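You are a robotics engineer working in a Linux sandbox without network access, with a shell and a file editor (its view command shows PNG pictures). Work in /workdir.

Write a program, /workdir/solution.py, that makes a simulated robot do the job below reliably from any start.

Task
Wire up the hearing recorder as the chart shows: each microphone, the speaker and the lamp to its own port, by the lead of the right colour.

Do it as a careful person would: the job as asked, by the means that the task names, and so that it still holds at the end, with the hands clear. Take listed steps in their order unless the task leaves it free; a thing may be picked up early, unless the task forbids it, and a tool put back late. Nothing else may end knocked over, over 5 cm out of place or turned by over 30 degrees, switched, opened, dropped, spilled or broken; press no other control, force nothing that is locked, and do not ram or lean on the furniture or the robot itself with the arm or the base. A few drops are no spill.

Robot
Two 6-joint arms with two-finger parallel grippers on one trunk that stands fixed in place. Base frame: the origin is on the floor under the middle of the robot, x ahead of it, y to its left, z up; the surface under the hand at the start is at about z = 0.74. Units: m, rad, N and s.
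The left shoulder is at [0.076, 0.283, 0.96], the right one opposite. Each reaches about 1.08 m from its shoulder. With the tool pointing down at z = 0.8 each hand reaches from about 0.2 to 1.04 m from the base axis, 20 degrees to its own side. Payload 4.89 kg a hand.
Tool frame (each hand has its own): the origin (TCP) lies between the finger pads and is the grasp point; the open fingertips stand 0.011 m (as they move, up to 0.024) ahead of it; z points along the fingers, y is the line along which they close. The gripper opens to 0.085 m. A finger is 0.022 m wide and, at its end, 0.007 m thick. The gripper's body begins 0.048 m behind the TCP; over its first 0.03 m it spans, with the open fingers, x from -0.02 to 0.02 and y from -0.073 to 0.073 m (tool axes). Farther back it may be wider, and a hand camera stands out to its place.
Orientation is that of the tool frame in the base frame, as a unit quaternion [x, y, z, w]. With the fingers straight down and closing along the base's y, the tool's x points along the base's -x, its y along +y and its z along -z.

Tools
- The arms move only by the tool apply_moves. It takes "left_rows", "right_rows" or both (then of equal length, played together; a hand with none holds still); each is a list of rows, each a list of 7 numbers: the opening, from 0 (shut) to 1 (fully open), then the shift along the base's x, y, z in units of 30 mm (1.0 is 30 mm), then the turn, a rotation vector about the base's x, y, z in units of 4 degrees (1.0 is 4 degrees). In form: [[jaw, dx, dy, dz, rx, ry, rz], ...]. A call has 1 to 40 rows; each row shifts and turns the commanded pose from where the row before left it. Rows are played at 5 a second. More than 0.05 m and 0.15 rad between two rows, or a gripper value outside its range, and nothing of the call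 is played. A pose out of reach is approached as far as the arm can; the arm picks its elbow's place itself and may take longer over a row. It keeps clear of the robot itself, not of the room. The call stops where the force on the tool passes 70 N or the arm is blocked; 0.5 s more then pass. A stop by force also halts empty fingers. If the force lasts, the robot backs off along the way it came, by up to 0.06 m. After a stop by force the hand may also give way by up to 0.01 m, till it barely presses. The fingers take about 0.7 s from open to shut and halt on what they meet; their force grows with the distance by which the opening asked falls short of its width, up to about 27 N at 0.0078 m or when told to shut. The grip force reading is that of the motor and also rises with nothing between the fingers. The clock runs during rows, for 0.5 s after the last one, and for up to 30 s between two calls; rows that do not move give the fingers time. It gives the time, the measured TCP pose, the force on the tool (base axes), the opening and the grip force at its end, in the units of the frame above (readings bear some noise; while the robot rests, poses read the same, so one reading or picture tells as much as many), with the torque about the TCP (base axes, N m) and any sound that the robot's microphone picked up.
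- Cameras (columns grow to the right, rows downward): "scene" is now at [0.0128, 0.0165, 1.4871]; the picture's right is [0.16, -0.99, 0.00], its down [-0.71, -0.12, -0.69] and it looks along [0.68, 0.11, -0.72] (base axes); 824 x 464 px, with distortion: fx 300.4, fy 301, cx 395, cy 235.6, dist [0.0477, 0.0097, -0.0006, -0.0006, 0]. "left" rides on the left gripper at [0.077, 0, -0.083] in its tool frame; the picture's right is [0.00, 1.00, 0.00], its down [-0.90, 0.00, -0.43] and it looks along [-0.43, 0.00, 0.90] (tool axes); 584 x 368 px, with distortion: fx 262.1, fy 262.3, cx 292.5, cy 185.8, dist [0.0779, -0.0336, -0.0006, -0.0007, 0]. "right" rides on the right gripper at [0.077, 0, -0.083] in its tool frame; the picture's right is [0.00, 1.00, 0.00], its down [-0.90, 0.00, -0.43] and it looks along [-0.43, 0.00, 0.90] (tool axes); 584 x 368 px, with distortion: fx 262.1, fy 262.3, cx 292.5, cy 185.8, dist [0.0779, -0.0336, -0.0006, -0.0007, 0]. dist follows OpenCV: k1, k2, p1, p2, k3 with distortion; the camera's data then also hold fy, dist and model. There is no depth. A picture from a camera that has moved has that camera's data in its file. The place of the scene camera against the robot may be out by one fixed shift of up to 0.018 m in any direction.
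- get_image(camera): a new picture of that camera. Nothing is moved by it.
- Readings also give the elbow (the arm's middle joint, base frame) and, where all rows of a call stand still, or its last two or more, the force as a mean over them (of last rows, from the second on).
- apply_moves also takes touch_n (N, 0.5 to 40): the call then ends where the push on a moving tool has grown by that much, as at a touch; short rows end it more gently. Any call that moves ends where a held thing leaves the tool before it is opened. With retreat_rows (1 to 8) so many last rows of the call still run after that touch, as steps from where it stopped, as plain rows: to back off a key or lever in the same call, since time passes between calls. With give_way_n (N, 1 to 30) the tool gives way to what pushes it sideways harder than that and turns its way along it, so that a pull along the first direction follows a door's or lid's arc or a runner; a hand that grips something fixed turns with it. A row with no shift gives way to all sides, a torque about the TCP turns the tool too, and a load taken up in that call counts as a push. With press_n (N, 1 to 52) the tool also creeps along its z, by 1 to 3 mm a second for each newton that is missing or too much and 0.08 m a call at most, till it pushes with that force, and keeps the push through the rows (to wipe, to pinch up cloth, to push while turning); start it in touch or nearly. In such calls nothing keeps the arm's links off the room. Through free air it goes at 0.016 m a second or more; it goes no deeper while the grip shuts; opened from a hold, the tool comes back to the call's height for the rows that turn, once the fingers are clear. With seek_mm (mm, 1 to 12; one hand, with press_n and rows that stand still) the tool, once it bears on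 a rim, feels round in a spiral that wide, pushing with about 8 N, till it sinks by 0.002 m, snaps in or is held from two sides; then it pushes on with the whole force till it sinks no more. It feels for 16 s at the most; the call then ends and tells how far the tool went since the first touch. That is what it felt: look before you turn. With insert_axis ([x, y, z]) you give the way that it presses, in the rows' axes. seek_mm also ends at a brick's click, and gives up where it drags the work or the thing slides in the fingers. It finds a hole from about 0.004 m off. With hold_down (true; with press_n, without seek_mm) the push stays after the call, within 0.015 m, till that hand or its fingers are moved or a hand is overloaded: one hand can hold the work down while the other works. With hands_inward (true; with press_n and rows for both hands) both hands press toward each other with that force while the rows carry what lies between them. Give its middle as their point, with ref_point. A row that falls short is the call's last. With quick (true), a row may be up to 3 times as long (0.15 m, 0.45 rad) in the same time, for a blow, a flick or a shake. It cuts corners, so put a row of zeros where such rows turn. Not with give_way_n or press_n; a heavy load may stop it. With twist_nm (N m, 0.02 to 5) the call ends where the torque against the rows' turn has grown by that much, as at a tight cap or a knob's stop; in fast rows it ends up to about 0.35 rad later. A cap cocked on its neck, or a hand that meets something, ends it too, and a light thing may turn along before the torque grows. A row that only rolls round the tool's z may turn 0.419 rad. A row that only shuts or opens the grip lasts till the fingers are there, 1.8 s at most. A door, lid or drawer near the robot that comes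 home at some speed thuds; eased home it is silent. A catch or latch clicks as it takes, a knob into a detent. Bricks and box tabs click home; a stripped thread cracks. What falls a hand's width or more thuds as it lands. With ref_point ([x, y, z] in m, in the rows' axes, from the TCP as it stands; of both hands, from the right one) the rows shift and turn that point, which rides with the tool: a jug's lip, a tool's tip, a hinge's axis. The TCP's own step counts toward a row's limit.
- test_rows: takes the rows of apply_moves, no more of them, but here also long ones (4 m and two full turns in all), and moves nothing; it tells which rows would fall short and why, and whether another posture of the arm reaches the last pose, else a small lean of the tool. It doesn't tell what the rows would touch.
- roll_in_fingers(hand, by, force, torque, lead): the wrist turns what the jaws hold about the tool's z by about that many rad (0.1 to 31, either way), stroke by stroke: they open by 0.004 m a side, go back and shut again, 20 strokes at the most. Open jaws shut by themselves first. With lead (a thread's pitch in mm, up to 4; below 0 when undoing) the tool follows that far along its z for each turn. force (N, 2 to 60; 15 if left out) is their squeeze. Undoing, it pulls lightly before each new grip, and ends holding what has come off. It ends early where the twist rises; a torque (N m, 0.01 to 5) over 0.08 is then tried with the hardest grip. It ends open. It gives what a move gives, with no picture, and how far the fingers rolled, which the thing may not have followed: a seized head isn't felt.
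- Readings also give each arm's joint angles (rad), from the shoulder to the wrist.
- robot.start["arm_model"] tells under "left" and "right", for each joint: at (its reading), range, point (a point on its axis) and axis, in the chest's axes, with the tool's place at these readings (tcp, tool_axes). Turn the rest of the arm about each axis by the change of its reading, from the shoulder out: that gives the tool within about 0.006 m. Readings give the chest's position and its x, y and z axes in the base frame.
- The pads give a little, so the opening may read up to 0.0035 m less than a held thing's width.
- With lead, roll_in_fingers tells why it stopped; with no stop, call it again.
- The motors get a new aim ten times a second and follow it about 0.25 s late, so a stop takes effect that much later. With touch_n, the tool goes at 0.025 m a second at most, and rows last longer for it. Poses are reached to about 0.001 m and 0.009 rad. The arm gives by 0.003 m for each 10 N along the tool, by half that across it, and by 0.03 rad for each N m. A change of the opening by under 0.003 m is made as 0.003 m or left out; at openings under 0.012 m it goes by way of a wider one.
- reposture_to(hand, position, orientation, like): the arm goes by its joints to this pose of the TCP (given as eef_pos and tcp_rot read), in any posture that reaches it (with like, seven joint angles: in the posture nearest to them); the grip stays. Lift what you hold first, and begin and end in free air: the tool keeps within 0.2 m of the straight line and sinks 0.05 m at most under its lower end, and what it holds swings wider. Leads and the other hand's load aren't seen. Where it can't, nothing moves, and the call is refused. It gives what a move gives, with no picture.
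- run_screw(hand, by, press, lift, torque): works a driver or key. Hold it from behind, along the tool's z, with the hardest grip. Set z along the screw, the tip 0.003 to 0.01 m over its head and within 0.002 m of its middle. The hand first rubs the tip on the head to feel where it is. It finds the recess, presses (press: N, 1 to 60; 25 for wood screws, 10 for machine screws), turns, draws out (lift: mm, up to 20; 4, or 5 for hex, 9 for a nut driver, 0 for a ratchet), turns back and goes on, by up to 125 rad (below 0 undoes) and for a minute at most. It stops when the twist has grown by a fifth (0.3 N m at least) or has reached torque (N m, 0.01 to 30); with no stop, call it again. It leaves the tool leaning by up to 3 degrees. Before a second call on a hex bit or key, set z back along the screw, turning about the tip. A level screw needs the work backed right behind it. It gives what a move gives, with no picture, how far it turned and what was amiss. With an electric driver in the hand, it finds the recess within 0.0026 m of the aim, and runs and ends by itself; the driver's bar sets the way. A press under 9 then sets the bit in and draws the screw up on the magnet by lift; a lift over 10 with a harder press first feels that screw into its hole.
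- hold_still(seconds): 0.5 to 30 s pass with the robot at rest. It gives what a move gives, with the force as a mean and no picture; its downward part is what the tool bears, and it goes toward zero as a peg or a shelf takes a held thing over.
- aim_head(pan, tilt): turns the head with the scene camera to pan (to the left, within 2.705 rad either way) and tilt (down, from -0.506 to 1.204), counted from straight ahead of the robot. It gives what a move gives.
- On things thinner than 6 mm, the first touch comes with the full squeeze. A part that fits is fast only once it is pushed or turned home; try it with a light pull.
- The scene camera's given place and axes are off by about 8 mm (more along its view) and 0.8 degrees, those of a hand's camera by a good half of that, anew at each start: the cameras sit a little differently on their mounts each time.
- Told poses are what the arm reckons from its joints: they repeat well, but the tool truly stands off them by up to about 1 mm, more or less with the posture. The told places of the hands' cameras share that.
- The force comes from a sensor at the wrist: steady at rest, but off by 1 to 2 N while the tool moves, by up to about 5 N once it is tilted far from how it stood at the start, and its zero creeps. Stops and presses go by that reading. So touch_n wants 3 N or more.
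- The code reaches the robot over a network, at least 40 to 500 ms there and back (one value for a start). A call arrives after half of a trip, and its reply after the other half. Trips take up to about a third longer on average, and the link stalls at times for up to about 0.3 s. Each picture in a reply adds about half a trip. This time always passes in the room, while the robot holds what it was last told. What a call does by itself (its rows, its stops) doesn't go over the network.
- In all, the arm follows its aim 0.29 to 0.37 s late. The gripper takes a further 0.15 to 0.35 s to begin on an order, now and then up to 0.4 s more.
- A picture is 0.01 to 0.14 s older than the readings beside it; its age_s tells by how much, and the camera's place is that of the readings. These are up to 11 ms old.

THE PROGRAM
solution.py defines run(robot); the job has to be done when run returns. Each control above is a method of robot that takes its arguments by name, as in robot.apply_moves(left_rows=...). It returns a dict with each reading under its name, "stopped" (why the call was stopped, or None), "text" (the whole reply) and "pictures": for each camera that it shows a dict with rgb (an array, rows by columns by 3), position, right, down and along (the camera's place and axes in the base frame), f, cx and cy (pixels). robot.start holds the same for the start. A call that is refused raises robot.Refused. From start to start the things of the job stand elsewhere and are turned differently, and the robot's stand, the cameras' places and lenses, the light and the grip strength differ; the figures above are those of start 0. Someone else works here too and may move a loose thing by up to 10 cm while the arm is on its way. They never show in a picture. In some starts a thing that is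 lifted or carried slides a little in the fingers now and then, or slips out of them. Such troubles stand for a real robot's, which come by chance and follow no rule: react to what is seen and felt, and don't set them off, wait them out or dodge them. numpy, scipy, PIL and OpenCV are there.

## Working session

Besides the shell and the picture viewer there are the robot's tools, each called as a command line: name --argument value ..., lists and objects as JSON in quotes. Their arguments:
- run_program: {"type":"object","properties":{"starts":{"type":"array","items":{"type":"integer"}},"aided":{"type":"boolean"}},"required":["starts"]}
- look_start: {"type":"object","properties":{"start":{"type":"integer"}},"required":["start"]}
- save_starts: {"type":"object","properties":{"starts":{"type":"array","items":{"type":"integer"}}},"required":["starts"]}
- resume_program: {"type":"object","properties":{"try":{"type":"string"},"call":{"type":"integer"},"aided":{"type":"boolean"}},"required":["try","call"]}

Start 0 reads:
time: 0.0
left_eef_pos: [0.6064, 0.3508, 1.0305]
left_tcp_rot: [0.0, 1.0, 0.0, 0.0]
left_wrist_force: [0.0, 0.0, 0.0]
left_torque: [0.0, 0.0, 0.0]
left_grip_width: 0.0851
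left_gripper_force: 0.1
left_joint angles: [-0.119, 0.136, 0.0, 1.716, 1.852, 1.571, -0.119]
left_elbow: [0.1178, 0.4199, 1.381]
right_eef_pos: [0.5495, -0.1115, 1.0895]
right_tcp_rot: [-0.001, 1.0, 0.0, 0.0]
right_wrist_force: [0.0, 0.0, 0.0]
right_torque: [0.0, 0.0, 0.0]
right_grip_width: 0.0851
right_gripper_force: 0.0
right_joint angles: [0.328, 0.173, 0.0, 1.518, 1.693, 1.571, 0.328]
right_elbow: [0.1271, -0.39, 1.379]
chest position: [0.0, -0.0, 0.9599]
chest axes: [[1.0, 0.0004, 0.0], [-0.0004, 1.0, 0.0], [0.0, 0.0, 1.0]]
head pan, tilt: [0.164, 0.803]
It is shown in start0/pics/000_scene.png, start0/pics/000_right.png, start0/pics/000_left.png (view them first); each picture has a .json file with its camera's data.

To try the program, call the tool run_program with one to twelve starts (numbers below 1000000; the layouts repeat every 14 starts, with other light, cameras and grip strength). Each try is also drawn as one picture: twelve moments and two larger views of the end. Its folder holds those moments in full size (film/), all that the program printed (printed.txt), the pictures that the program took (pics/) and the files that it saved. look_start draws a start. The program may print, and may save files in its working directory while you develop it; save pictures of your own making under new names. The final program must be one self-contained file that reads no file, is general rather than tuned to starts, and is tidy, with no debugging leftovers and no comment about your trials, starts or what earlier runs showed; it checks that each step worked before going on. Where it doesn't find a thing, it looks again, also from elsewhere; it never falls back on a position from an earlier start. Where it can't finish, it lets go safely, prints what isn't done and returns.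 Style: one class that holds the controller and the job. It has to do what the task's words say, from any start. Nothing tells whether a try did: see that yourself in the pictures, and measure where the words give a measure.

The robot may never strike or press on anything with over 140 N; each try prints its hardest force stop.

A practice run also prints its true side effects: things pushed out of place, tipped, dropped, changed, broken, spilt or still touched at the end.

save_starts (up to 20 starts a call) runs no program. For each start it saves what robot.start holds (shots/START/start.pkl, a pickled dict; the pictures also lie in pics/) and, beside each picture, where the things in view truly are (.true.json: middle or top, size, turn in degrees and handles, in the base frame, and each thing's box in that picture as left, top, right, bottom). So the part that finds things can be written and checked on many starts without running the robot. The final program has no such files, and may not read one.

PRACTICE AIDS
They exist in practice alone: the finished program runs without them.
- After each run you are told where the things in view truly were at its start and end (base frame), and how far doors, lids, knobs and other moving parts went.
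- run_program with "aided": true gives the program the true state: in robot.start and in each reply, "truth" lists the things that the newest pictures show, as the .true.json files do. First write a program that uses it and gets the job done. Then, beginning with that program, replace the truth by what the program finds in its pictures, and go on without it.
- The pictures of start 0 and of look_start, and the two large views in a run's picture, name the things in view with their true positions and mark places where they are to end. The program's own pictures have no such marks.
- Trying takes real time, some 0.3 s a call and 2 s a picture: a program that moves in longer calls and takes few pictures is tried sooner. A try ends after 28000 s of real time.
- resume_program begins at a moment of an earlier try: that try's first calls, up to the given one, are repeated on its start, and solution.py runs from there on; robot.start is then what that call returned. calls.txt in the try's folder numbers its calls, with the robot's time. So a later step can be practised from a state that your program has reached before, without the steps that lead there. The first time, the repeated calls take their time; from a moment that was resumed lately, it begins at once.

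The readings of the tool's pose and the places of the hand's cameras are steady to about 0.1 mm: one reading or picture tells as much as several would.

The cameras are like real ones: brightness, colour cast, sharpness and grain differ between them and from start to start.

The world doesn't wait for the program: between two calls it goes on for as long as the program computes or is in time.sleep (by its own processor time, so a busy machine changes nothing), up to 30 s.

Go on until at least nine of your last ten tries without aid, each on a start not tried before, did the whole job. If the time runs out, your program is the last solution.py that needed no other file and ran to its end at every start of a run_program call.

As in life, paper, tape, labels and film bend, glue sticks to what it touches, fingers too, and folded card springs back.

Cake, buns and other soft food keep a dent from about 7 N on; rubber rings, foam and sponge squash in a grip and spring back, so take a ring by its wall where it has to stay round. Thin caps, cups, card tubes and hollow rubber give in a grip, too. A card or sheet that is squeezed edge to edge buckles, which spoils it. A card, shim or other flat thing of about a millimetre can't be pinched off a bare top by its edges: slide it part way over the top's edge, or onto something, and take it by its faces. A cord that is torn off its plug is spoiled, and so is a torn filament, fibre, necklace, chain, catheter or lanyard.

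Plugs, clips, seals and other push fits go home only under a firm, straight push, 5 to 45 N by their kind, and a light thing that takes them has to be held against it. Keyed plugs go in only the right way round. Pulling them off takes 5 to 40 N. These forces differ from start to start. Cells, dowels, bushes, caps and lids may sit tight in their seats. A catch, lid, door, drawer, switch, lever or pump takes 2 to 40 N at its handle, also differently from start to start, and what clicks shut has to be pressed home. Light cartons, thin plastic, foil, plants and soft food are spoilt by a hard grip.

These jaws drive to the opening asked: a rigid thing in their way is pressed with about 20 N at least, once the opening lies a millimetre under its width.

```bash
cd /workdir; ls -laR . | head -50; cat start0/pics/*.json; nproc; free -g; python3 -V; pip list 2>/dev/null
```

```text
.:
total 16
drwxr-xr-x  4 agent agent 4096 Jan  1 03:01 .
drwxr-xr-x 22 root  root  4096 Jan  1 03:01 ..
drwxr-xr-x  2 agent agent 4096 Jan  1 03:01 pics
drwxr-xr-x  3 agent agent 4096 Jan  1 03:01 start0

./pics:
total 8
drwxr-xr-x 2 agent agent 4096 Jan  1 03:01 .
drwxr-xr-x 4 agent agent 4096 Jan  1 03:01 ..

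./start0:
total 12
drwxr-xr-x 3 agent agent 4096 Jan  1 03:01 .
drwxr-xr-x 4 agent agent 4096 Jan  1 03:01 ..
drwxr-xr-x 2 agent agent 4096 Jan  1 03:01 pics

./start0/pics:
total 1168
drwxr-xr-x 2 agent agent   4096 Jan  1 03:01 .
drwxr-xr-x 3 agent agent   4096 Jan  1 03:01 ..
-rw-r--r-- 1 agent agent    273 Jan  1  1970 000_left.json
-rw-r--r-- 1 agent agent 303925 Jan  1  1970 000_left.png
-rw-r--r-- 1 agent agent    275 Jan  1  1970 000_right.json
-rw-r--r-- 1 agent agent 280247 Jan  1  1970 000_right.png
-rw-r--r-- 1 agent agent    277 Jan  1  1970 000_scene.json
-rw-r--r-- 1 agent agent 584014 Jan  1  1970 000_scene.png
{"position": [0.5293, 0.351, 1.1127], "right": [0.0011, 1.0, 0.001], "down": [0.9025, -0.0015, 0.4306], "along": [0.4306, 0.0004, -0.9025], "f": 262.1, "cx": 292.5, "cy": 185.8, "fy": 262.3, "dist": [0.0779, -0.0336, -0.0006, -0.0007, 0], "model": "radial", "age_s": 0.045}{"position": [0.4721, -0.1116, 1.172], "right": [0.0011, 1.0, 0.0012], "down": [0.9026, -0.0016, 0.4304], "along": [0.4304, 0.0006, -0.9026], "f": 262.1, "cx": 292.5, "cy": 185.8, "fy": 262.3, "dist": [0.0779, -0.0336, -0.0006, -0.0007, 0], "model": "radial", "age_s": 0.041}{"position": [0.0128, 0.0165, 1.4871], "right": [0.1644, -0.9864, 0.0], "down": [-0.7099, -0.1183, -0.6942], "along": [0.6848, 0.1141, -0.7197], "f": 300.4, "cx": 395.0, "cy": 235.6, "fy": 301.0, "dist": [0.0477, 0.0097, -0.0006, -0.0006, 0], "model": "radial", "age_s": 0.042}2
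               total        used        free      shared  buff/cache   available
Mem:               3           0           3           0           0           3
Swap:              0           0           0
Python 3.13.15
```

View /workdir/start0/pics/000_scene.png

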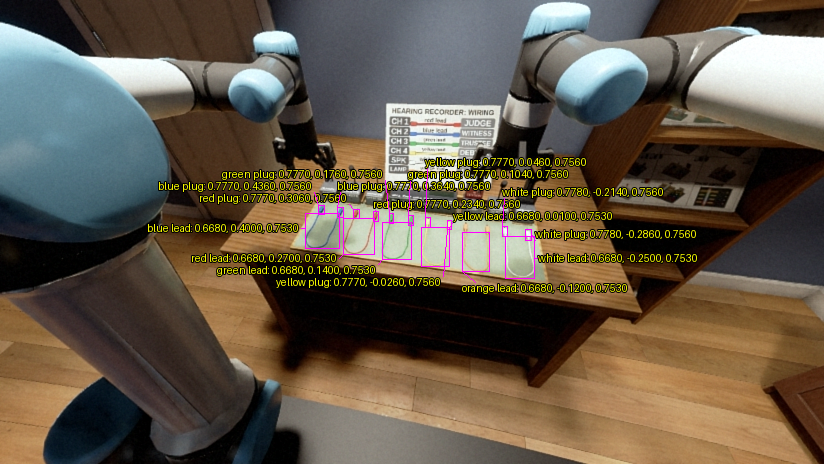

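View /workdir/start0/pics/000_right.png

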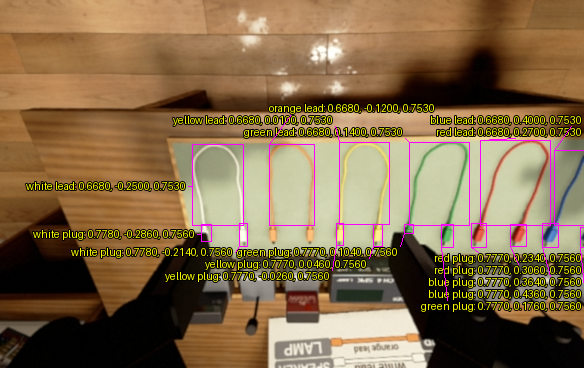

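View /workdir/start0/pics/000_left.png

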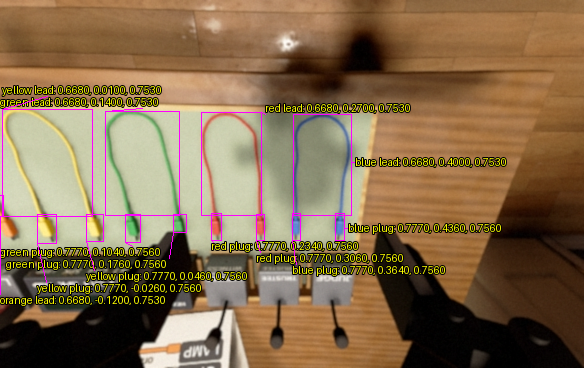

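save_starts --starts '[0,1,2,3,4,5,6,7,8,9,10,11,12,13,14,15,16,17,18,19]'

```text
shots/0: start.pkl, pics/000_scene.true.json, pics/000_right.true.json, pics/000_left.true.json
shots/1: start.pkl, pics/000_scene.true.json, pics/000_right.true.json, pics/000_left.true.json
shots/2: start.pkl, pics/000_scene.true.json, pics/000_right.true.json, pics/000_left.true.json
shots/3: start.pkl, pics/000_scene.true.json, pics/000_right.true.json, pics/000_left.true.json
shots/4: start.pkl, pics/000_scene.true.json, pics/000_right.true.json, pics/000_left.true.json
shots/5: start.pkl, pics/000_scene.true.json, pics/000_right.true.json, pics/000_left.true.json
shots/6: start.pkl, pics/000_scene.true.json, pics/000_right.true.json, pics/000_left.true.json
shots/7: start.pkl, pics/000_scene.true.json, pics/000_right.true.json, pics/000_left.true.json
shots/8: start.pkl, pics/000_scene.true.json, pics/000_right.true.json, pics/000_left.true.json
shots/9: start.pkl, pics/000_scene.true.json, pics/000_right.true.json, pics/000_left.true.json
shots/10: start.pkl, pics/000_scene.true.json, pics/000_right.true.json, pics/000_left.true.json
shots/11: start.pkl, pics/000_scene.true.json, pics/000_right.true.json, pics/000_left.true.json
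shots/12: start.pkl, pics/000_scene.true.json, pics/000_right.true.json, pics/000_left.true.json
shots/13: start.pkl, pics/000_scene.true.json, pics/000_right.true.json, pics/000_left.true.json
shots/14: start.pkl, pics/000_scene.true.json, pics/000_right.true.json, pics/000_left.true.json
shots/15: start.pkl, pics/000_scene.true.json, pics/000_right.true.json, pics/000_left.true.json
shots/16: start.pkl, pics/000_scene.true.json, pics/000_right.true.json, pics/000_left.true.json
shots/17: start.pkl, pics/000_scene.true.json, pics/000_right.true.json, pics/000_left.true.json
shots/18: start.pkl, pics/000_scene.true.json, pics/000_right.true.json, pics/000_left.true.json
shots/19: start.pkl, pics/000_scene.true.json, pics/000_right.true.json, pics/000_left.true.json
```

```bash
cd /workdir; ls -R shots | head -40; python3 -c "
import numpy, scipy, PIL, cv2; print(numpy.__version__, scipy.__version__, PIL.__version__, cv2.__version__)"; python3 -c "import matplotlib; print('mpl')"; python3 -c "import sklearn"; python3 -c "import torch"; fc-list | head; which gcc g++ cc
```

```text
shots:
0
1
10
11
12
13
14
15
16
17
18
19
2
3
4
5
6
7
8
9

shots/0:
pics
start.pkl

shots/0/pics:
000_left.json
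000_left.png
000_left.true.json
000_right.json
000_right.png
000_right.true.json
000_scene.json
000_scene.png
000_scene.true.json

shots/1:
pics
start.pkl
2.3.5 1.16.1 12.3.0 4.12.0Traceback (most recent call last):
  File "<string>", line 1, in <module>
    import matplotlib; print('mpl')
    ^^^^^^^^^^^^^^^^^
ModuleNotFoundError: No module named 'matplotlib'
Traceback (most recent call last):
  File "<string>", line 1, in <module>
    import sklearn
ModuleNotFoundError: No module named 'sklearn'
Traceback (most recent call last):
  File "<string>", line 1, in <module>
    import torch
ModuleNotFoundError: No module named 'torch'
bash: fc-list: command not found
which: no gcc in (/usr/local/sbin:/usr/local/bin:/usr/sbin:/usr/bin:/sbin:/bin)
which: no g++ in (/usr/local/sbin:/usr/local/bin:/usr/sbin:/usr/bin:/sbin:/bin)
which: no cc in (/usr/local/sbin:/usr/local/bin:/usr/sbin:/usr/bin:/sbin:/bin)
```

```bash
cd /workdir; cat shots/0/pics/000_scene.true.json | python3 -m json.tool --compact | head -c 6000; echo; python3 -c "
import pickle
d=pickle.load(open('shots/0/start.pkl','rb'))
for k,v in d.items():
    if k=='pictures':
        for c,p in v.items(): print(c,{a:(b if a!='rgb' else b.shape) for a,b in p.items()})
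    else: print(k,v)
"
```

```text
{"time_s":0.0,"things":[{"name":"red lead","centre":[0.668,0.27,0.753],"corners":[[0.607,0.291,0.752],[0.607,0.243,0.752],[0.754,0.234,0.756],[0.754,0.306,0.756]],"top_z":0.757,"box":[343,218,374,254]},{"name":"red plug","centre":[0.777,0.234,0.756],"size":[0.013,0.013,0.051],"yaw":-90.0,"tilt":90,"foot_top_z":[0.75,0.763],"box":[373,211,378,221]},{"name":"red plug","centre":[0.777,0.306,0.756],"size":[0.013,0.013,0.051],"yaw":-90.0,"tilt":90,"foot_top_z":[0.75,0.763],"box":[353,209,359,218]},{"name":"blue lead","centre":[0.668,0.4,0.753],"corners":[[0.609,0.425,0.752],[0.61,0.369,0.752],[0.754,0.364,0.756],[0.754,0.436,0.756]],"top_z":0.757,"box":[305,213,339,248]},{"name":"blue plug","centre":[0.777,0.364,0.756],"size":[0.013,0.013,0.051],"yaw":-90.0,"tilt":90,"foot_top_z":[0.75,0.763],"box":[337,207,343,217]},{"name":"blue plug","centre":[0.777,0.436,0.756],"size":[0.013,0.013,0.051],"yaw":-90.0,"tilt":90,"foot_top_z":[0.75,0.763],"box":[318,205,324,214]},{"name":"green lead","centre":[0.668,0.14,0.753],"corners":[[0.606,0.168,0.752],[0.612,0.112,0.752],[0.754,0.104,0.756],[0.754,0.176,0.756]],"top_z":0.757,"box":[382,222,411,259]},{"name":"green plug","centre":[0.777,0.104,0.756],"size":[0.013,0.013,0.051],"yaw":-90.0,"tilt":90,"foot_top_z":[0.75,0.763],"box":[408,215,413,225]},{"name":"green plug","centre":[0.777,0.176,0.756],"size":[0.013,0.013,0.051],"yaw":-90.0,"tilt":90,"foot_top_z":[0.75,0.763],"box":[389,213,393,223]},{"name":"yellow lead","centre":[0.668,0.01,0.753],"corners":[[0.607,0.031,0.752],[0.602,-0.014,0.752],[0.754,-0.026,0.756],[0.754,0.046,0.756]],"top_z":0.757,"box":[421,227,449,266]},{"name":"yellow plug","centre":[0.777,0.046,0.756],"size":[0.013,0.013,0.051],"yaw":-90.0,"tilt":90,"foot_top_z":[0.75,0.763],"box":[425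,217,430,227]},{"name":"yellow plug","centre":[0.777,-0.026,0.756],"size":[0.013,0.013,0.051],"yaw":-90.0,"tilt":90,"foot_top_z":[0.75,0.763],"box":[447,220,451,229]},{"name":"white lead","centre":[0.668,-0.25,0.753],"corners":[[0.607,-0.223,0.752],[0.613,-0.277,0.752],[0.754,-0.286,0.756],[0.754,-0.214,0.756]],"top_z":0.757,"box":[505,236,534,278]},{"name":"white plug","centre":[0.778,-0.214,0.756],"size":[0.013,0.013,0.051],"yaw":-90.0,"tilt":90,"foot_top_z":[0.75,0.763],"box":[502,226,507,236]},{"name":"white plug","centre":[0.778,-0.286,0.756],"size":[0.013,0.013,0.051],"yaw":-90.0,"tilt":90,"foot_top_z":[0.75,0.763],"box":[525,229,531,240]},{"name":"orange lead","centre":[0.668,-0.12,0.753],"corners":[[0.607,-0.099,0.752],[0.602,-0.144,0.752],[0.754,-0.156,0.756],[0.754,-0.084,0.756]],"top_z":0.757,"box":[462,232,489,271]}]}

stopped None
text time: 0.0
left_eef_pos: [0.6064, 0.3508, 1.0305]
left_tcp_rot: [0.0, 1.0, 0.0, 0.0]
left_wrist_force: [0.0, 0.0, 0.0]
left_torque: [0.0, 0.0, 0.0]
left_grip_width: 0.0851
left_gripper_force: 0.1
left_joint angles: [-0.119, 0.136, 0.0, 1.716, 1.852, 1.571, -0.119]
left_elbow: [0.1178, 0.4199, 1.381]
right_eef_pos: [0.5495, -0.1115, 1.0895]
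right_tcp_rot: [-0.001, 1.0, 0.0, 0.0]
right_wrist_force: [0.0, 0.0, 0.0]
right_torque: [0.0, 0.0, 0.0]
right_grip_width: 0.0851
right_gripper_force: 0.0
right_joint angles: [0.328, 0.173, 0.0, 1.518, 1.693, 1.571, 0.328]
right_elbow: [0.1271, -0.39, 1.379]
chest position: [0.0, -0.0, 0.9599]
chest axes: [[1.0, 0.0004, 0.0], [-0.0004, 1.0, 0.0], [0.0, 0.0, 1.0]]
head pan, tilt: [0.164, 0.803]
time 0.0
left_eef_pos [0.6064, 0.3508, 1.0305]
left_tcp_rot [0.0, 1.0, 0.0, 0.0]
left_wrist_force [0.0, 0.0, 0.0]
left_torque [0.0, 0.0, 0.0]
left_grip_width 0.0851
left_gripper_force 0.1
left_joint angles [-0.119, 0.136, 0.0, 1.716, 1.852, 1.571, -0.119]
left_elbow [0.1178, 0.4199, 1.381]
right_eef_pos [0.5495, -0.1115, 1.0895]
right_tcp_rot [-0.001, 1.0, 0.0, 0.0]
right_wrist_force [0.0, 0.0, 0.0]
right_torque [0.0, 0.0, 0.0]
right_grip_width 0.0851
right_gripper_force 0.0
right_joint angles [0.328, 0.173, 0.0, 1.518, 1.693, 1.571, 0.328]
right_elbow [0.1271, -0.39, 1.379]
chest position [0.0, -0.0, 0.9599]
chest axes [[1.0, 0.0004, 0.0], [-0.0004, 1.0, 0.0], [0.0, 0.0, 1.0]]
head pan, tilt [0.164, 0.803]
scene {'position': array([0.0128, 0.0165, 1.4871]), 'right': array([ 0.1644, -0.9864,  0.    ]), 'down': array([-0.7099, -0.1183, -0.6942]), 'along': array([ 0.6848,  0.1141, -0.7197]), 'f': 300.4, 'cx': 395.0, 'cy': 235.6, 'fy': 301.0, 'dist': array([ 0.0477,  0.0097, -0.0006, -0.0006,  0.    ]), 'model': 'radial', 'age_s': 0.042, 'rgb': (464, 824, 3)}
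right {'position': array([ 0.4721, -0.1116,  1.172 ]), 'right': array([0.0011, 1.    , 0.0012]), 'down': array([ 0.9026, -0.0016,  0.4304]), 'along': array([ 4.304e-01,  6.000e-04, -9.026e-01]), 'f': 262.1, 'cx': 292.5, 'cy': 185.8, 'fy': 262.3, 'dist': array([ 0.0779, -0.0336, -0.0006, -0.0007,  0.    ]), 'model': 'radial', 'age_s': 0.041, 'rgb': (368, 584, 3)}
left {'position': array([0.5293, 0.351 , 1.1127]), 'right': array([0.0011, 1.    , 0.001 ]), 'down': array([ 0.9025, -0.0015,  0.4306]), 'along': array([ 4.306e-01,  4.000e-04, -9.025e-01]), 'f': 262.1, 'cx': 292.5, 'cy': 185.8, 'fy': 262.3, 'dist': array([ 0.0779, -0.0336, -0.0006, -0.0007,  0.    ]), 'model': 'radial', 'age_s': 0.045, 'rgb': (368, 584, 3)}
arm_model {'left': {'at': [-0.11921, 0.13631, 0.0, 1.71479, 1.85197, 1.57097, -0.11886], 'range': [[-2.96706, 2.96706], [-1.65806, 1.95477], [0.0, 0.0], [0.03491, 2.86234], [-1.15192, 4.76475], [-2.96706, 2.96706], [-3.05433, 3.05433]], 'point': [[0.06, 0.42, 0.0], [0.0764, 0.283, 0.0], [0.0764, 0.283, 0.0], [0.1182, 0.4199, 0.4211], [0.4922, 0.4647, 0.3126], [0.5073, 0.3386, 0.3126], [0.6067, 0.3505, 0.2127]], 'axis': [[0.0, 0.0, -1.0], [-0.1189, 0.9929, 0.0], [0.0, 0.0, 0.0], [-0.1189, 0.9929, 0.0], [0.1189, -0.9929, 0.0], [0.9929, 0.1189, 0.0007], [-0.0007, -0.0003, 1.0]], 'slides': [False, False, False, False, False, False, False], 'tcp': [0.6068, 0.3506, 0.0706], 'tool_axes': [[-1.0, -0.0003, -0.0007], [-0.0003, 1.0, 0.0003], [0.0007, 0.0003, -1.0]]}, 'right': {'at': [0.32795, 0.17331, 0.0, 1.51844, 1.69227, 1.5701, 0.32742], 'range': [[-2.96706, 2.96706], [-1.65806, 1.95477], [0.0, 0.0], [0.03491, 2.86234], [-1.15192, 4.76475], [-2.96706, 2.96706], [-3.05433, 3.05433]], 'point': [[0.06, -0.42, 0.0], [0.0156, -0.2894, 0.0], [0.0156, -0.2894, 0.0], [0.1271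, -0.3898, 0.4186], [0.4955, -0.2645, 0.3714], [0.4546, -0.1442, 0.3714], [0.5493, -0.1119, 0.2714]], 'axis': [[0.0, 0.0, 1.0], [-0.3221, 0.9467, 0.0], [0.0, 0.0, 0.0], [-0.3221, 0.9467, 0.0], [0.3221, -0.9467, 0.0], [-0.9467, -0.3221, -0.0005], [0.0002, 0.0009, -1.0]], 'slides': [False, False, False, False, False, False, False], 'tcp': [0.5493, -0.1118, 0.1294], 'tool_axes': [[-1.0, -0.0005, -0.0002], [-0.0005, 1.0, 0.0009], [0.0002, 0.0009, -1.0]]}}
```

```bash
cd /workdir; mkdir -p v; python3 -c "
from PIL import Image
ims=[Image.open(f'shots/{i}/pics/000_scene.png') for i in range(14)]
for k in range(2):
  W=Image.new('RGB',(824*2,464*4))
  for j,im in enumerate(ims[k*8:k*8+8]): W.paste(im,((j%2)*824,(j//2)*464))
  W.save(f'v/scenes{k}.png')
"
```

```text
(no output)
```

View /workdir/v/scenes0.png

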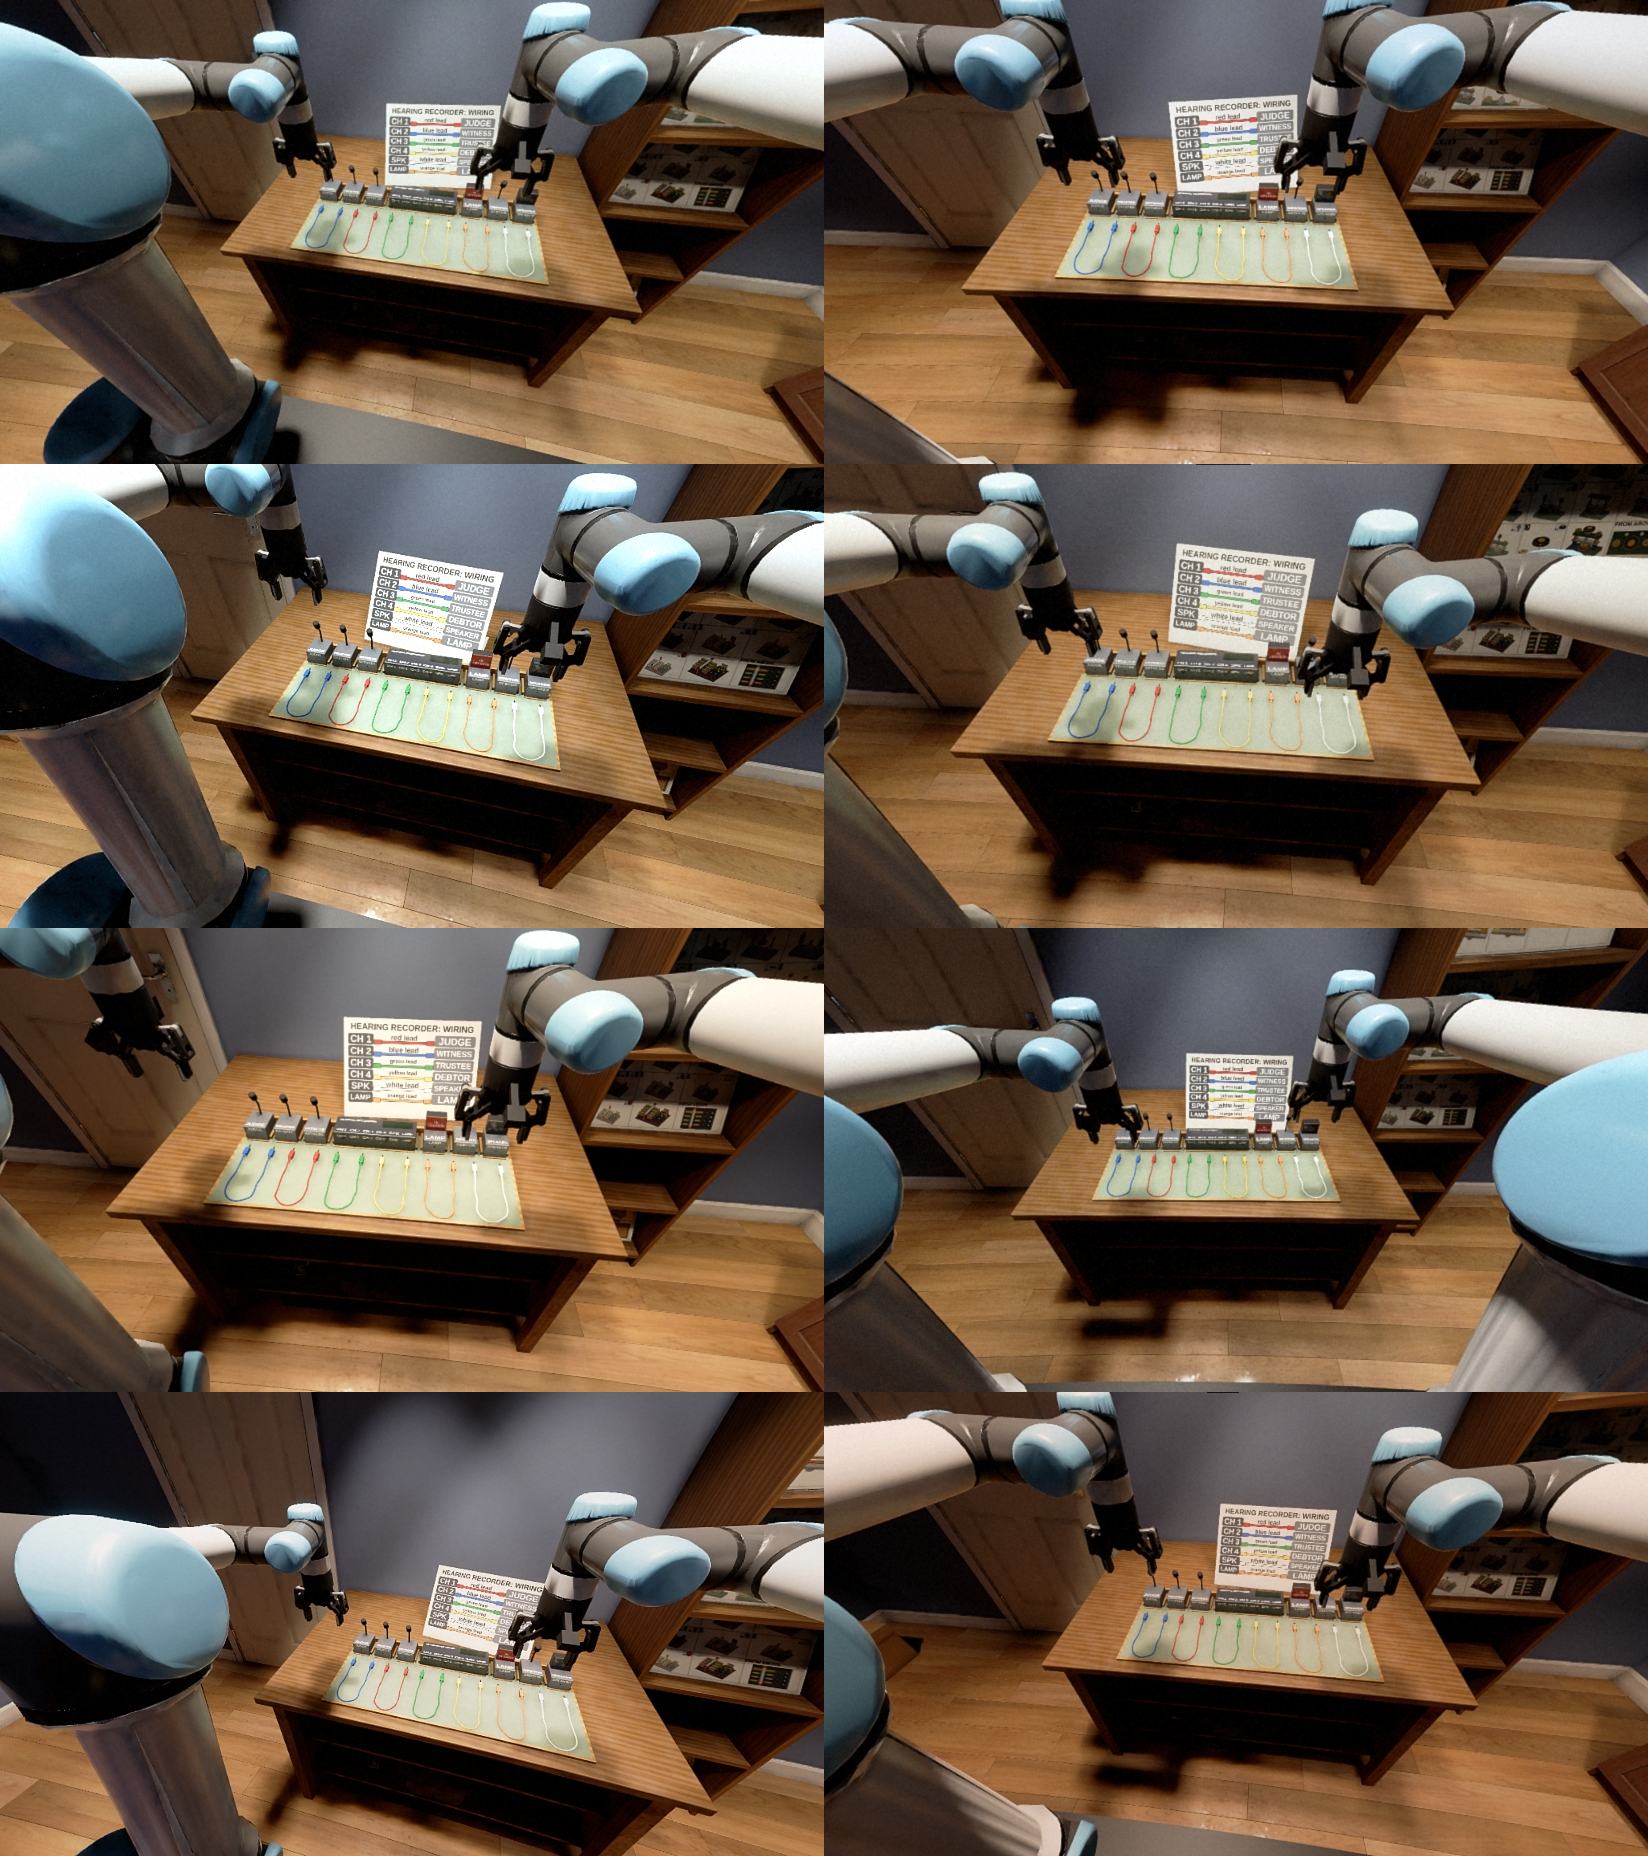

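View /workdir/v/scenes1.png

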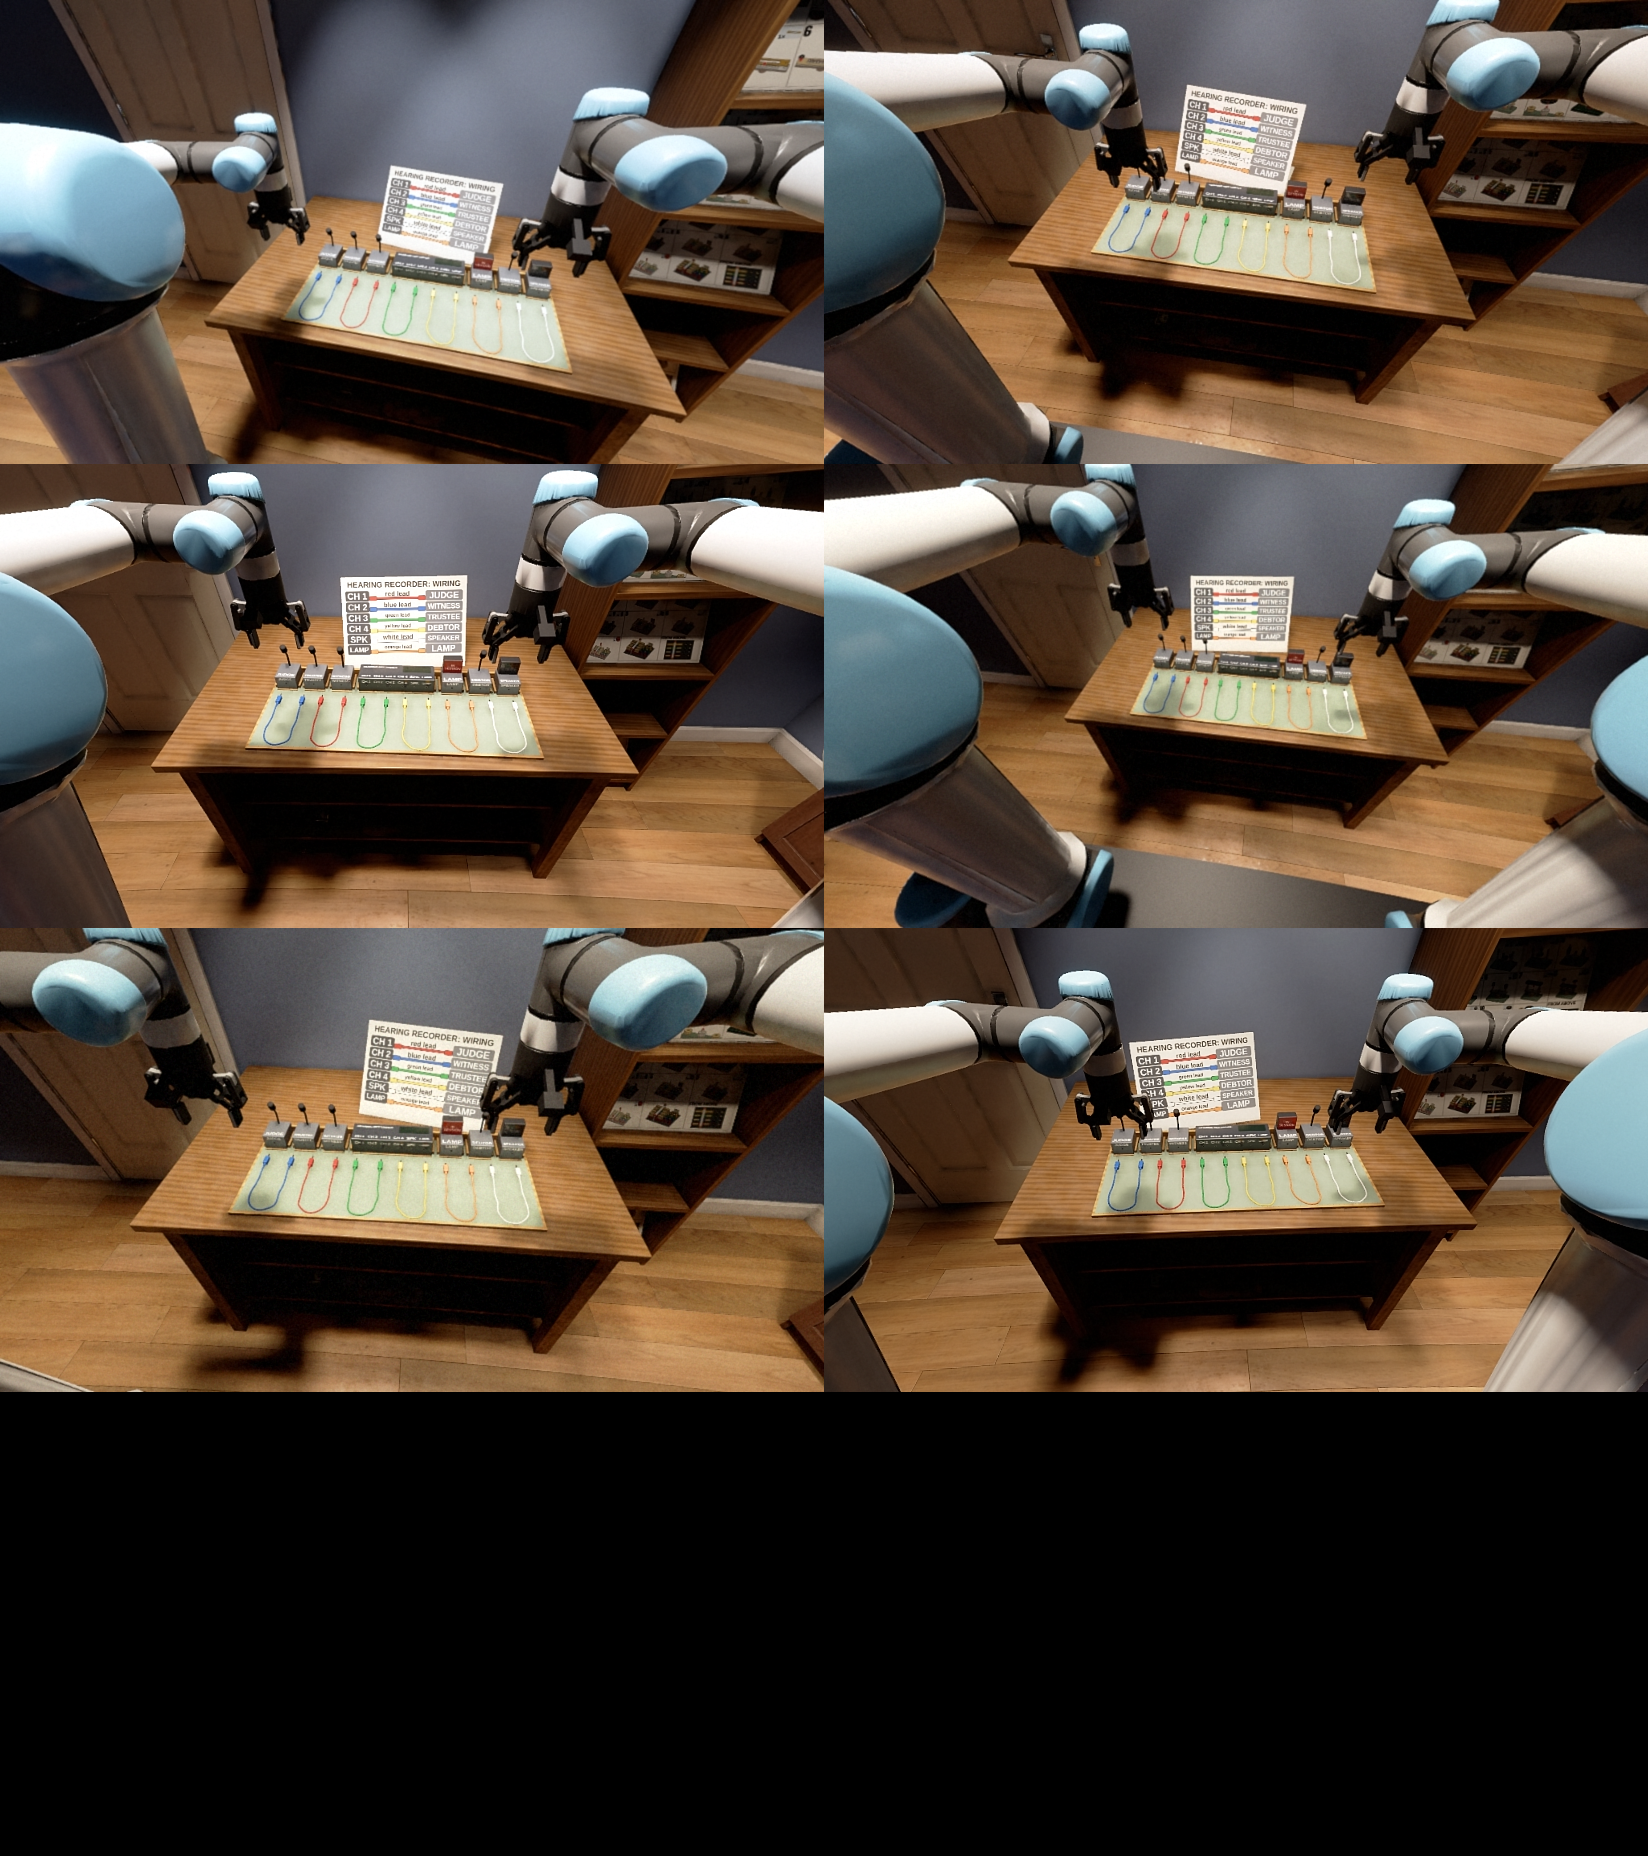

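```bash
cd /workdir; python3 -c "
import json,pickle
for i in range(20):
    d=pickle.load(open(f'shots/{i}/start.pkl','rb'))
    seen={}
    for c in ['scene','left','right']:
        for t in json.load(open(f'shots/{i}/pics/000_{c}.true.json'))['things']:
            seen[(t['name'],tuple(t['centre']))]=t
    print(i,d['left_eef_pos'],d['right_eef_pos'],d['chest position'],d['head pan, tilt'], d['pictures']['scene']['f'],d['pictures']['left']['f'],d['pictures']['left']['rgb'].shape,d['pictures']['scene']['rgb'].shape)
    print('   ',sorted(set(k[0] for k in seen if 'plug' not in k[0] and 'lead' not in k[0])))
    print('   ',[(k[0][:3],k[1],t.get('yaw')) for k,t in sorted(seen.items(),key=lambda a:a[0][1][1]) if 'plug' in k[0]][::3])
"
```

```text
0 [0.6064, 0.3508, 1.0305] [0.5495, -0.1115, 1.0895] [0.0, -0.0, 0.9599] [0.164, 0.803] 300.4 262.1 (368, 584, 3) (464, 824, 3)
    []
    [('whi', (0.778, -0.286, 0.756), -90.0), ('yel', (0.777, 0.046, 0.756), -90.0), ('red', (0.777, 0.234, 0.756), -90.0), ('blu', (0.777, 0.436, 0.756), -90.0)]
1 [0.5774, 0.2922, 1.0746] [0.5448, -0.132, 1.1011] [-0.0001, 0.0001, 0.9599] [0.052, 0.766] 344.5 262.1 (368, 584, 3) (464, 824, 3)
    []
    [('whi', (0.777, -0.286, 0.756), -90.0), ('yel', (0.777, 0.046, 0.756), -90.0), ('red', (0.777, 0.234, 0.756), -90.0), ('blu', (0.777, 0.436, 0.756), -90.0)]
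2 [0.6564, 0.3922, 1.0987] [0.5492, -0.1122, 1.0726] [0.0001, 0.0001, 0.96] [0.246, 0.796] 343.5 262.1 (368, 584, 3) (464, 824, 3)
    []
    [('whi', (0.777, -0.236, 0.756), -90.0), ('yel', (0.777, 0.096, 0.756), -90.0), ('red', (0.777, 0.284, 0.756), -90.0), ('blu', (0.777, 0.486, 0.756), -90.0)]
3 [0.6066, 0.349, 1.0213] [0.534, -0.1702, 1.01] [-0.0001, 0.0, 0.9601] [0.082, 0.771] 374.4 262.1 (368, 584, 3) (464, 824, 3)
    []
    [('whi', (0.777, -0.286, 0.756), -90.0), ('yel', (0.777, 0.046, 0.756), -90.0), ('red', (0.777, 0.234, 0.756), -90.0), ('blu', (0.777, 0.436, 0.756), -90.0)]
4 [0.6115, 0.4895, 1.1028] [0.5445, -0.132, 1.0672] [-0.0001, -0.0, 0.96] [0.093, 0.771] 367.7 262.1 (368, 584, 3) (464, 824, 3)
    []
    [('whi', (0.777, -0.236, 0.756), -90.0), ('yel', (0.777, 0.096, 0.756), -90.0), ('red', (0.777, 0.284, 0.756), -90.0), ('blu', (0.777, 0.486, 0.756), -90.0)]
5 [0.5895, 0.265, 1.0402] [0.6404, -0.2252, 1.0747] [0.0002, 0.0001, 0.9599] [0.024, 0.721] 303.1 262.1 (368, 584, 3) (464, 824, 3)
    []
    [('whi', (0.846, -0.339, 0.756), -90.0), ('yel', (0.844, -0.007, 0.756), -90.0), ('red', (0.843, 0.181, 0.756), -90.0), ('blu', (0.842, 0.383, 0.756), -90.0)]
6 [0.6345, 0.3929, 1.0388] [0.5404, -0.1486, 1.1022] [0.0001, -0.0002, 0.96] [0.257, 0.627] 292.5 262.1 (368, 584, 3) (464, 824, 3)
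    []
    [('whi', (0.777, -0.336, 0.756), -90.0), ('yel', (0.777, -0.004, 0.756), -90.0), ('red', (0.777, 0.184, 0.756), -90.0), ('blu', (0.777, 0.386, 0.756), -90.0)]
7 [0.549, 0.2837, 1.1132] [0.5319, -0.1763, 1.07] [-0.0001, 0.0001, 0.9599] [0.115, 0.787] 304.9 262.1 (368, 584, 3) (464, 824, 3)
    []
    [('whi', (0.777, -0.336, 0.756), -90.0), ('yel', (0.777, -0.004, 0.756), -90.0), ('red', (0.777, 0.184, 0.756), -90.0), ('blu', (0.777, 0.386, 0.756), -90.0)]
8 [0.6256, 0.4325, 1.0204] [0.5343, -0.1698, 1.1125] [0.0, -0.0002, 0.9599] [0.209, 0.614] 323.9 262.1 (368, 584, 3) (464, 824, 3)
    []
    [('whi', (0.777, -0.286, 0.756), -90.0), ('yel', (0.777, 0.046, 0.756), -90.0), ('red', (0.777, 0.234, 0.756), -90.0), ('blu', (0.777, 0.436, 0.756), -90.0)]
9 [0.585, 0.2904, 1.0275] [0.6316, -0.2397, 1.0734] [0.0, -0.0, 0.9601] [0.143, 0.801] 335.5 262.1 (368, 584, 3) (464, 824, 3)
    []
    [('whi', (0.775, -0.288, 0.756), -91.0), ('yel', (0.784, 0.044, 0.756), -92.0), ('red', (0.789, 0.232, 0.756), -91.0), ('blu', (0.794, 0.434, 0.756), -92.0)]
10 [0.6677, 0.2711, 1.0732] [0.6031, -0.2196, 1.088] [-0.0002, -0.0001, 0.9601] [0.0, 0.726] 355.0 262.1 (368, 584, 3) (464, 824, 3)
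    []
    [('whi', (0.822, -0.339, 0.756), -91.0), ('yel', (0.831, -0.007, 0.756), -92.0), ('red', (0.836, 0.181, 0.756), -91.0), ('blu', (0.841, 0.383, 0.756), -92.0)]
11 [0.5875, 0.2864, 1.1161] [0.6235, -0.2513, 1.0589] [-0.0002, 0.0001, 0.9602] [0.134, 0.803] 274.0 262.1 (368, 584, 3) (464, 824, 3)
    []
    [('whi', (0.777, -0.336, 0.756), -90.0), ('yel', (0.777, -0.004, 0.756), -90.0), ('red', (0.777, 0.184, 0.756), -90.0), ('blu', (0.777, 0.386, 0.756), -90.0)]
12 [0.5424, 0.3746, 1.0837] [0.5349, -0.1681, 1.1046] [0.0001, -0.0001, 0.9601] [0.066, 0.756] 361.2 262.1 (368, 584, 3) (464, 824, 3)
    []
    [('whi', (0.786, -0.287, 0.756), -90.0), ('yel', (0.784, 0.045, 0.756), -90.0), ('red', (0.783, 0.233, 0.756), -90.0), ('blu', (0.782, 0.435, 0.756), -90.0)]
13 [0.6305, 0.1893, 1.0339] [0.6504, -0.3295, 1.0199] [-0.0001, -0.0, 0.9599] [-0.03, 0.731] 352.8 262.1 (368, 584, 3) (464, 824, 3)
    []
    [('whi', (0.849, -0.438, 0.756), -89.0), ('yel', (0.845, -0.106, 0.756), -89.0), ('red', (0.844, 0.082, 0.756), -89.0), ('blu', (0.842, 0.284, 0.756), -89.0)]
14 [0.6627, 0.4323, 1.11] [0.5479, -0.1181, 1.0594] [0.0, -0.0001, 0.9601] [0.113, 0.768] 324.6 262.1 (368, 584, 3) (464, 824, 3)
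    []
    [('whi', (0.777, -0.286, 0.756), -90.0), ('yel', (0.777, 0.046, 0.756), -90.0), ('red', (0.777, 0.234, 0.756), -90.0), ('blu', (0.777, 0.436, 0.756), -90.0)]
15 [0.6381, 0.3491, 1.0168] [0.5407, -0.15, 1.0951] [-0.0, 0.0002, 0.9599] [0.087, 0.782] 277.0 262.1 (368, 584, 3) (464, 824, 3)
    []
    [('whi', (0.777, -0.286, 0.756), -90.0), ('yel', (0.777, 0.046, 0.756), -90.0), ('red', (0.777, 0.234, 0.756), -90.0), ('blu', (0.777, 0.436, 0.756), -90.0)]
16 [0.6767, 0.3881, 1.0384] [0.5534, -0.0896, 1.0618] [-0.0, 0.0002, 0.9599] [0.216, 0.806] 323.7 262.1 (368, 584, 3) (464, 824, 3)
    []
    [('whi', (0.777, -0.236, 0.756), -90.0), ('yel', (0.777, 0.096, 0.756), -90.0), ('red', (0.777, 0.284, 0.756), -90.0), ('blu', (0.777, 0.486, 0.756), -90.0)]
17 [0.6869, 0.3271, 1.0183] [0.5349, -0.1679, 1.0712] [-0.0001, 0.0001, 0.9599] [0.063, 0.763] 363.7 262.1 (368, 584, 3) (464, 824, 3)
    []
    [('whi', (0.777, -0.286, 0.756), -90.0), ('yel', (0.777, 0.046, 0.756), -90.0), ('red', (0.777, 0.234, 0.756), -90.0), ('blu', (0.777, 0.436, 0.756), -90.0)]
18 [0.54, 0.4058, 1.0734] [0.5394, -0.1526, 1.0908] [0.0001, -0.0, 0.96] [0.23, 0.792] 281.4 262.1 (368, 584, 3) (464, 824, 3)
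    []
    [('whi', (0.777, -0.236, 0.756), -90.0), ('yel', (0.777, 0.096, 0.756), -90.0), ('red', (0.777, 0.284, 0.756), -90.0), ('blu', (0.777, 0.486, 0.756), -90.0)]
19 [0.5537, 0.2539, 1.0516] [0.6416, -0.2146, 1.0287] [0.0002, -0.0, 0.96] [-0.194, 0.592] 313.3 262.1 (368, 584, 3) (464, 824, 3)
    []
    [('whi', (0.846, -0.339, 0.756), -90.0), ('yel', (0.844, -0.007, 0.756), -90.0), ('red', (0.843, 0.181, 0.756), -90.0), ('blu', (0.842, 0.383, 0.756), -90.0)]
```

```bash
cd /workdir; cat > rect.py <<'E'
import numpy as np, cv2, pickle, json
def proj(p,P):
    P=np.asarray(P,float); d=P-p['position']
    R=np.array([p['right'],p['down'],p['along']]); c=d@R.T
    x=c[...,0]/c[...,2]; y=c[...,1]/c[...,2]
    k1,k2,p1,p2,k3=p['dist']; r2=x*x+y*y; s=1+k1*r2+k2*r2*r2+k3*r2**3
    xd=x*s+2*p1*x*y+p2*(r2+2*x*x); yd=y*s+p1*(r2+2*y*y)+2*p2*x*y
    return np.stack([p['f']*xd+p['cx'],p['fy']*yd+p['cy']],-1)
def patch(p,o,u,v,w,h):
    gx,gy=np.meshgrid(np.arange(w),np.arange(h))
    P=np.array(o)+gx[...,None]*np.array(u)+gy[...,None]*np.array(v)
    m=proj(p,P).astype(np.float32)
    return cv2.remap(p['rgb'],m[...,0],m[...,1],cv2.INTER_CUBIC)
E
python3 -c "
from rect import *
from PIL import Image
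out=[]
for i in range(14):
    d=pickle.load(open(f'shots/{i}/start.pkl','rb'))
    T=json.load(open(f'shots/{i}/pics/000_scene.true.json'))['things']
    c=np.mean([t['centre'] for t in T if t['name'] in('red plug','green plug')],0)
    out.append(patch(d['pictures']['scene'],[c[0]+.22,c[1]+.33,.79],[0,-.0006,0],[-.0012,0,0],1500,200))
Image.fromarray(np.vstack(out[:7])).save('v/a.png');Image.fromarray(np.vstack(out[7:])).save('v/b.png')
"
```

```text
(no output)
```

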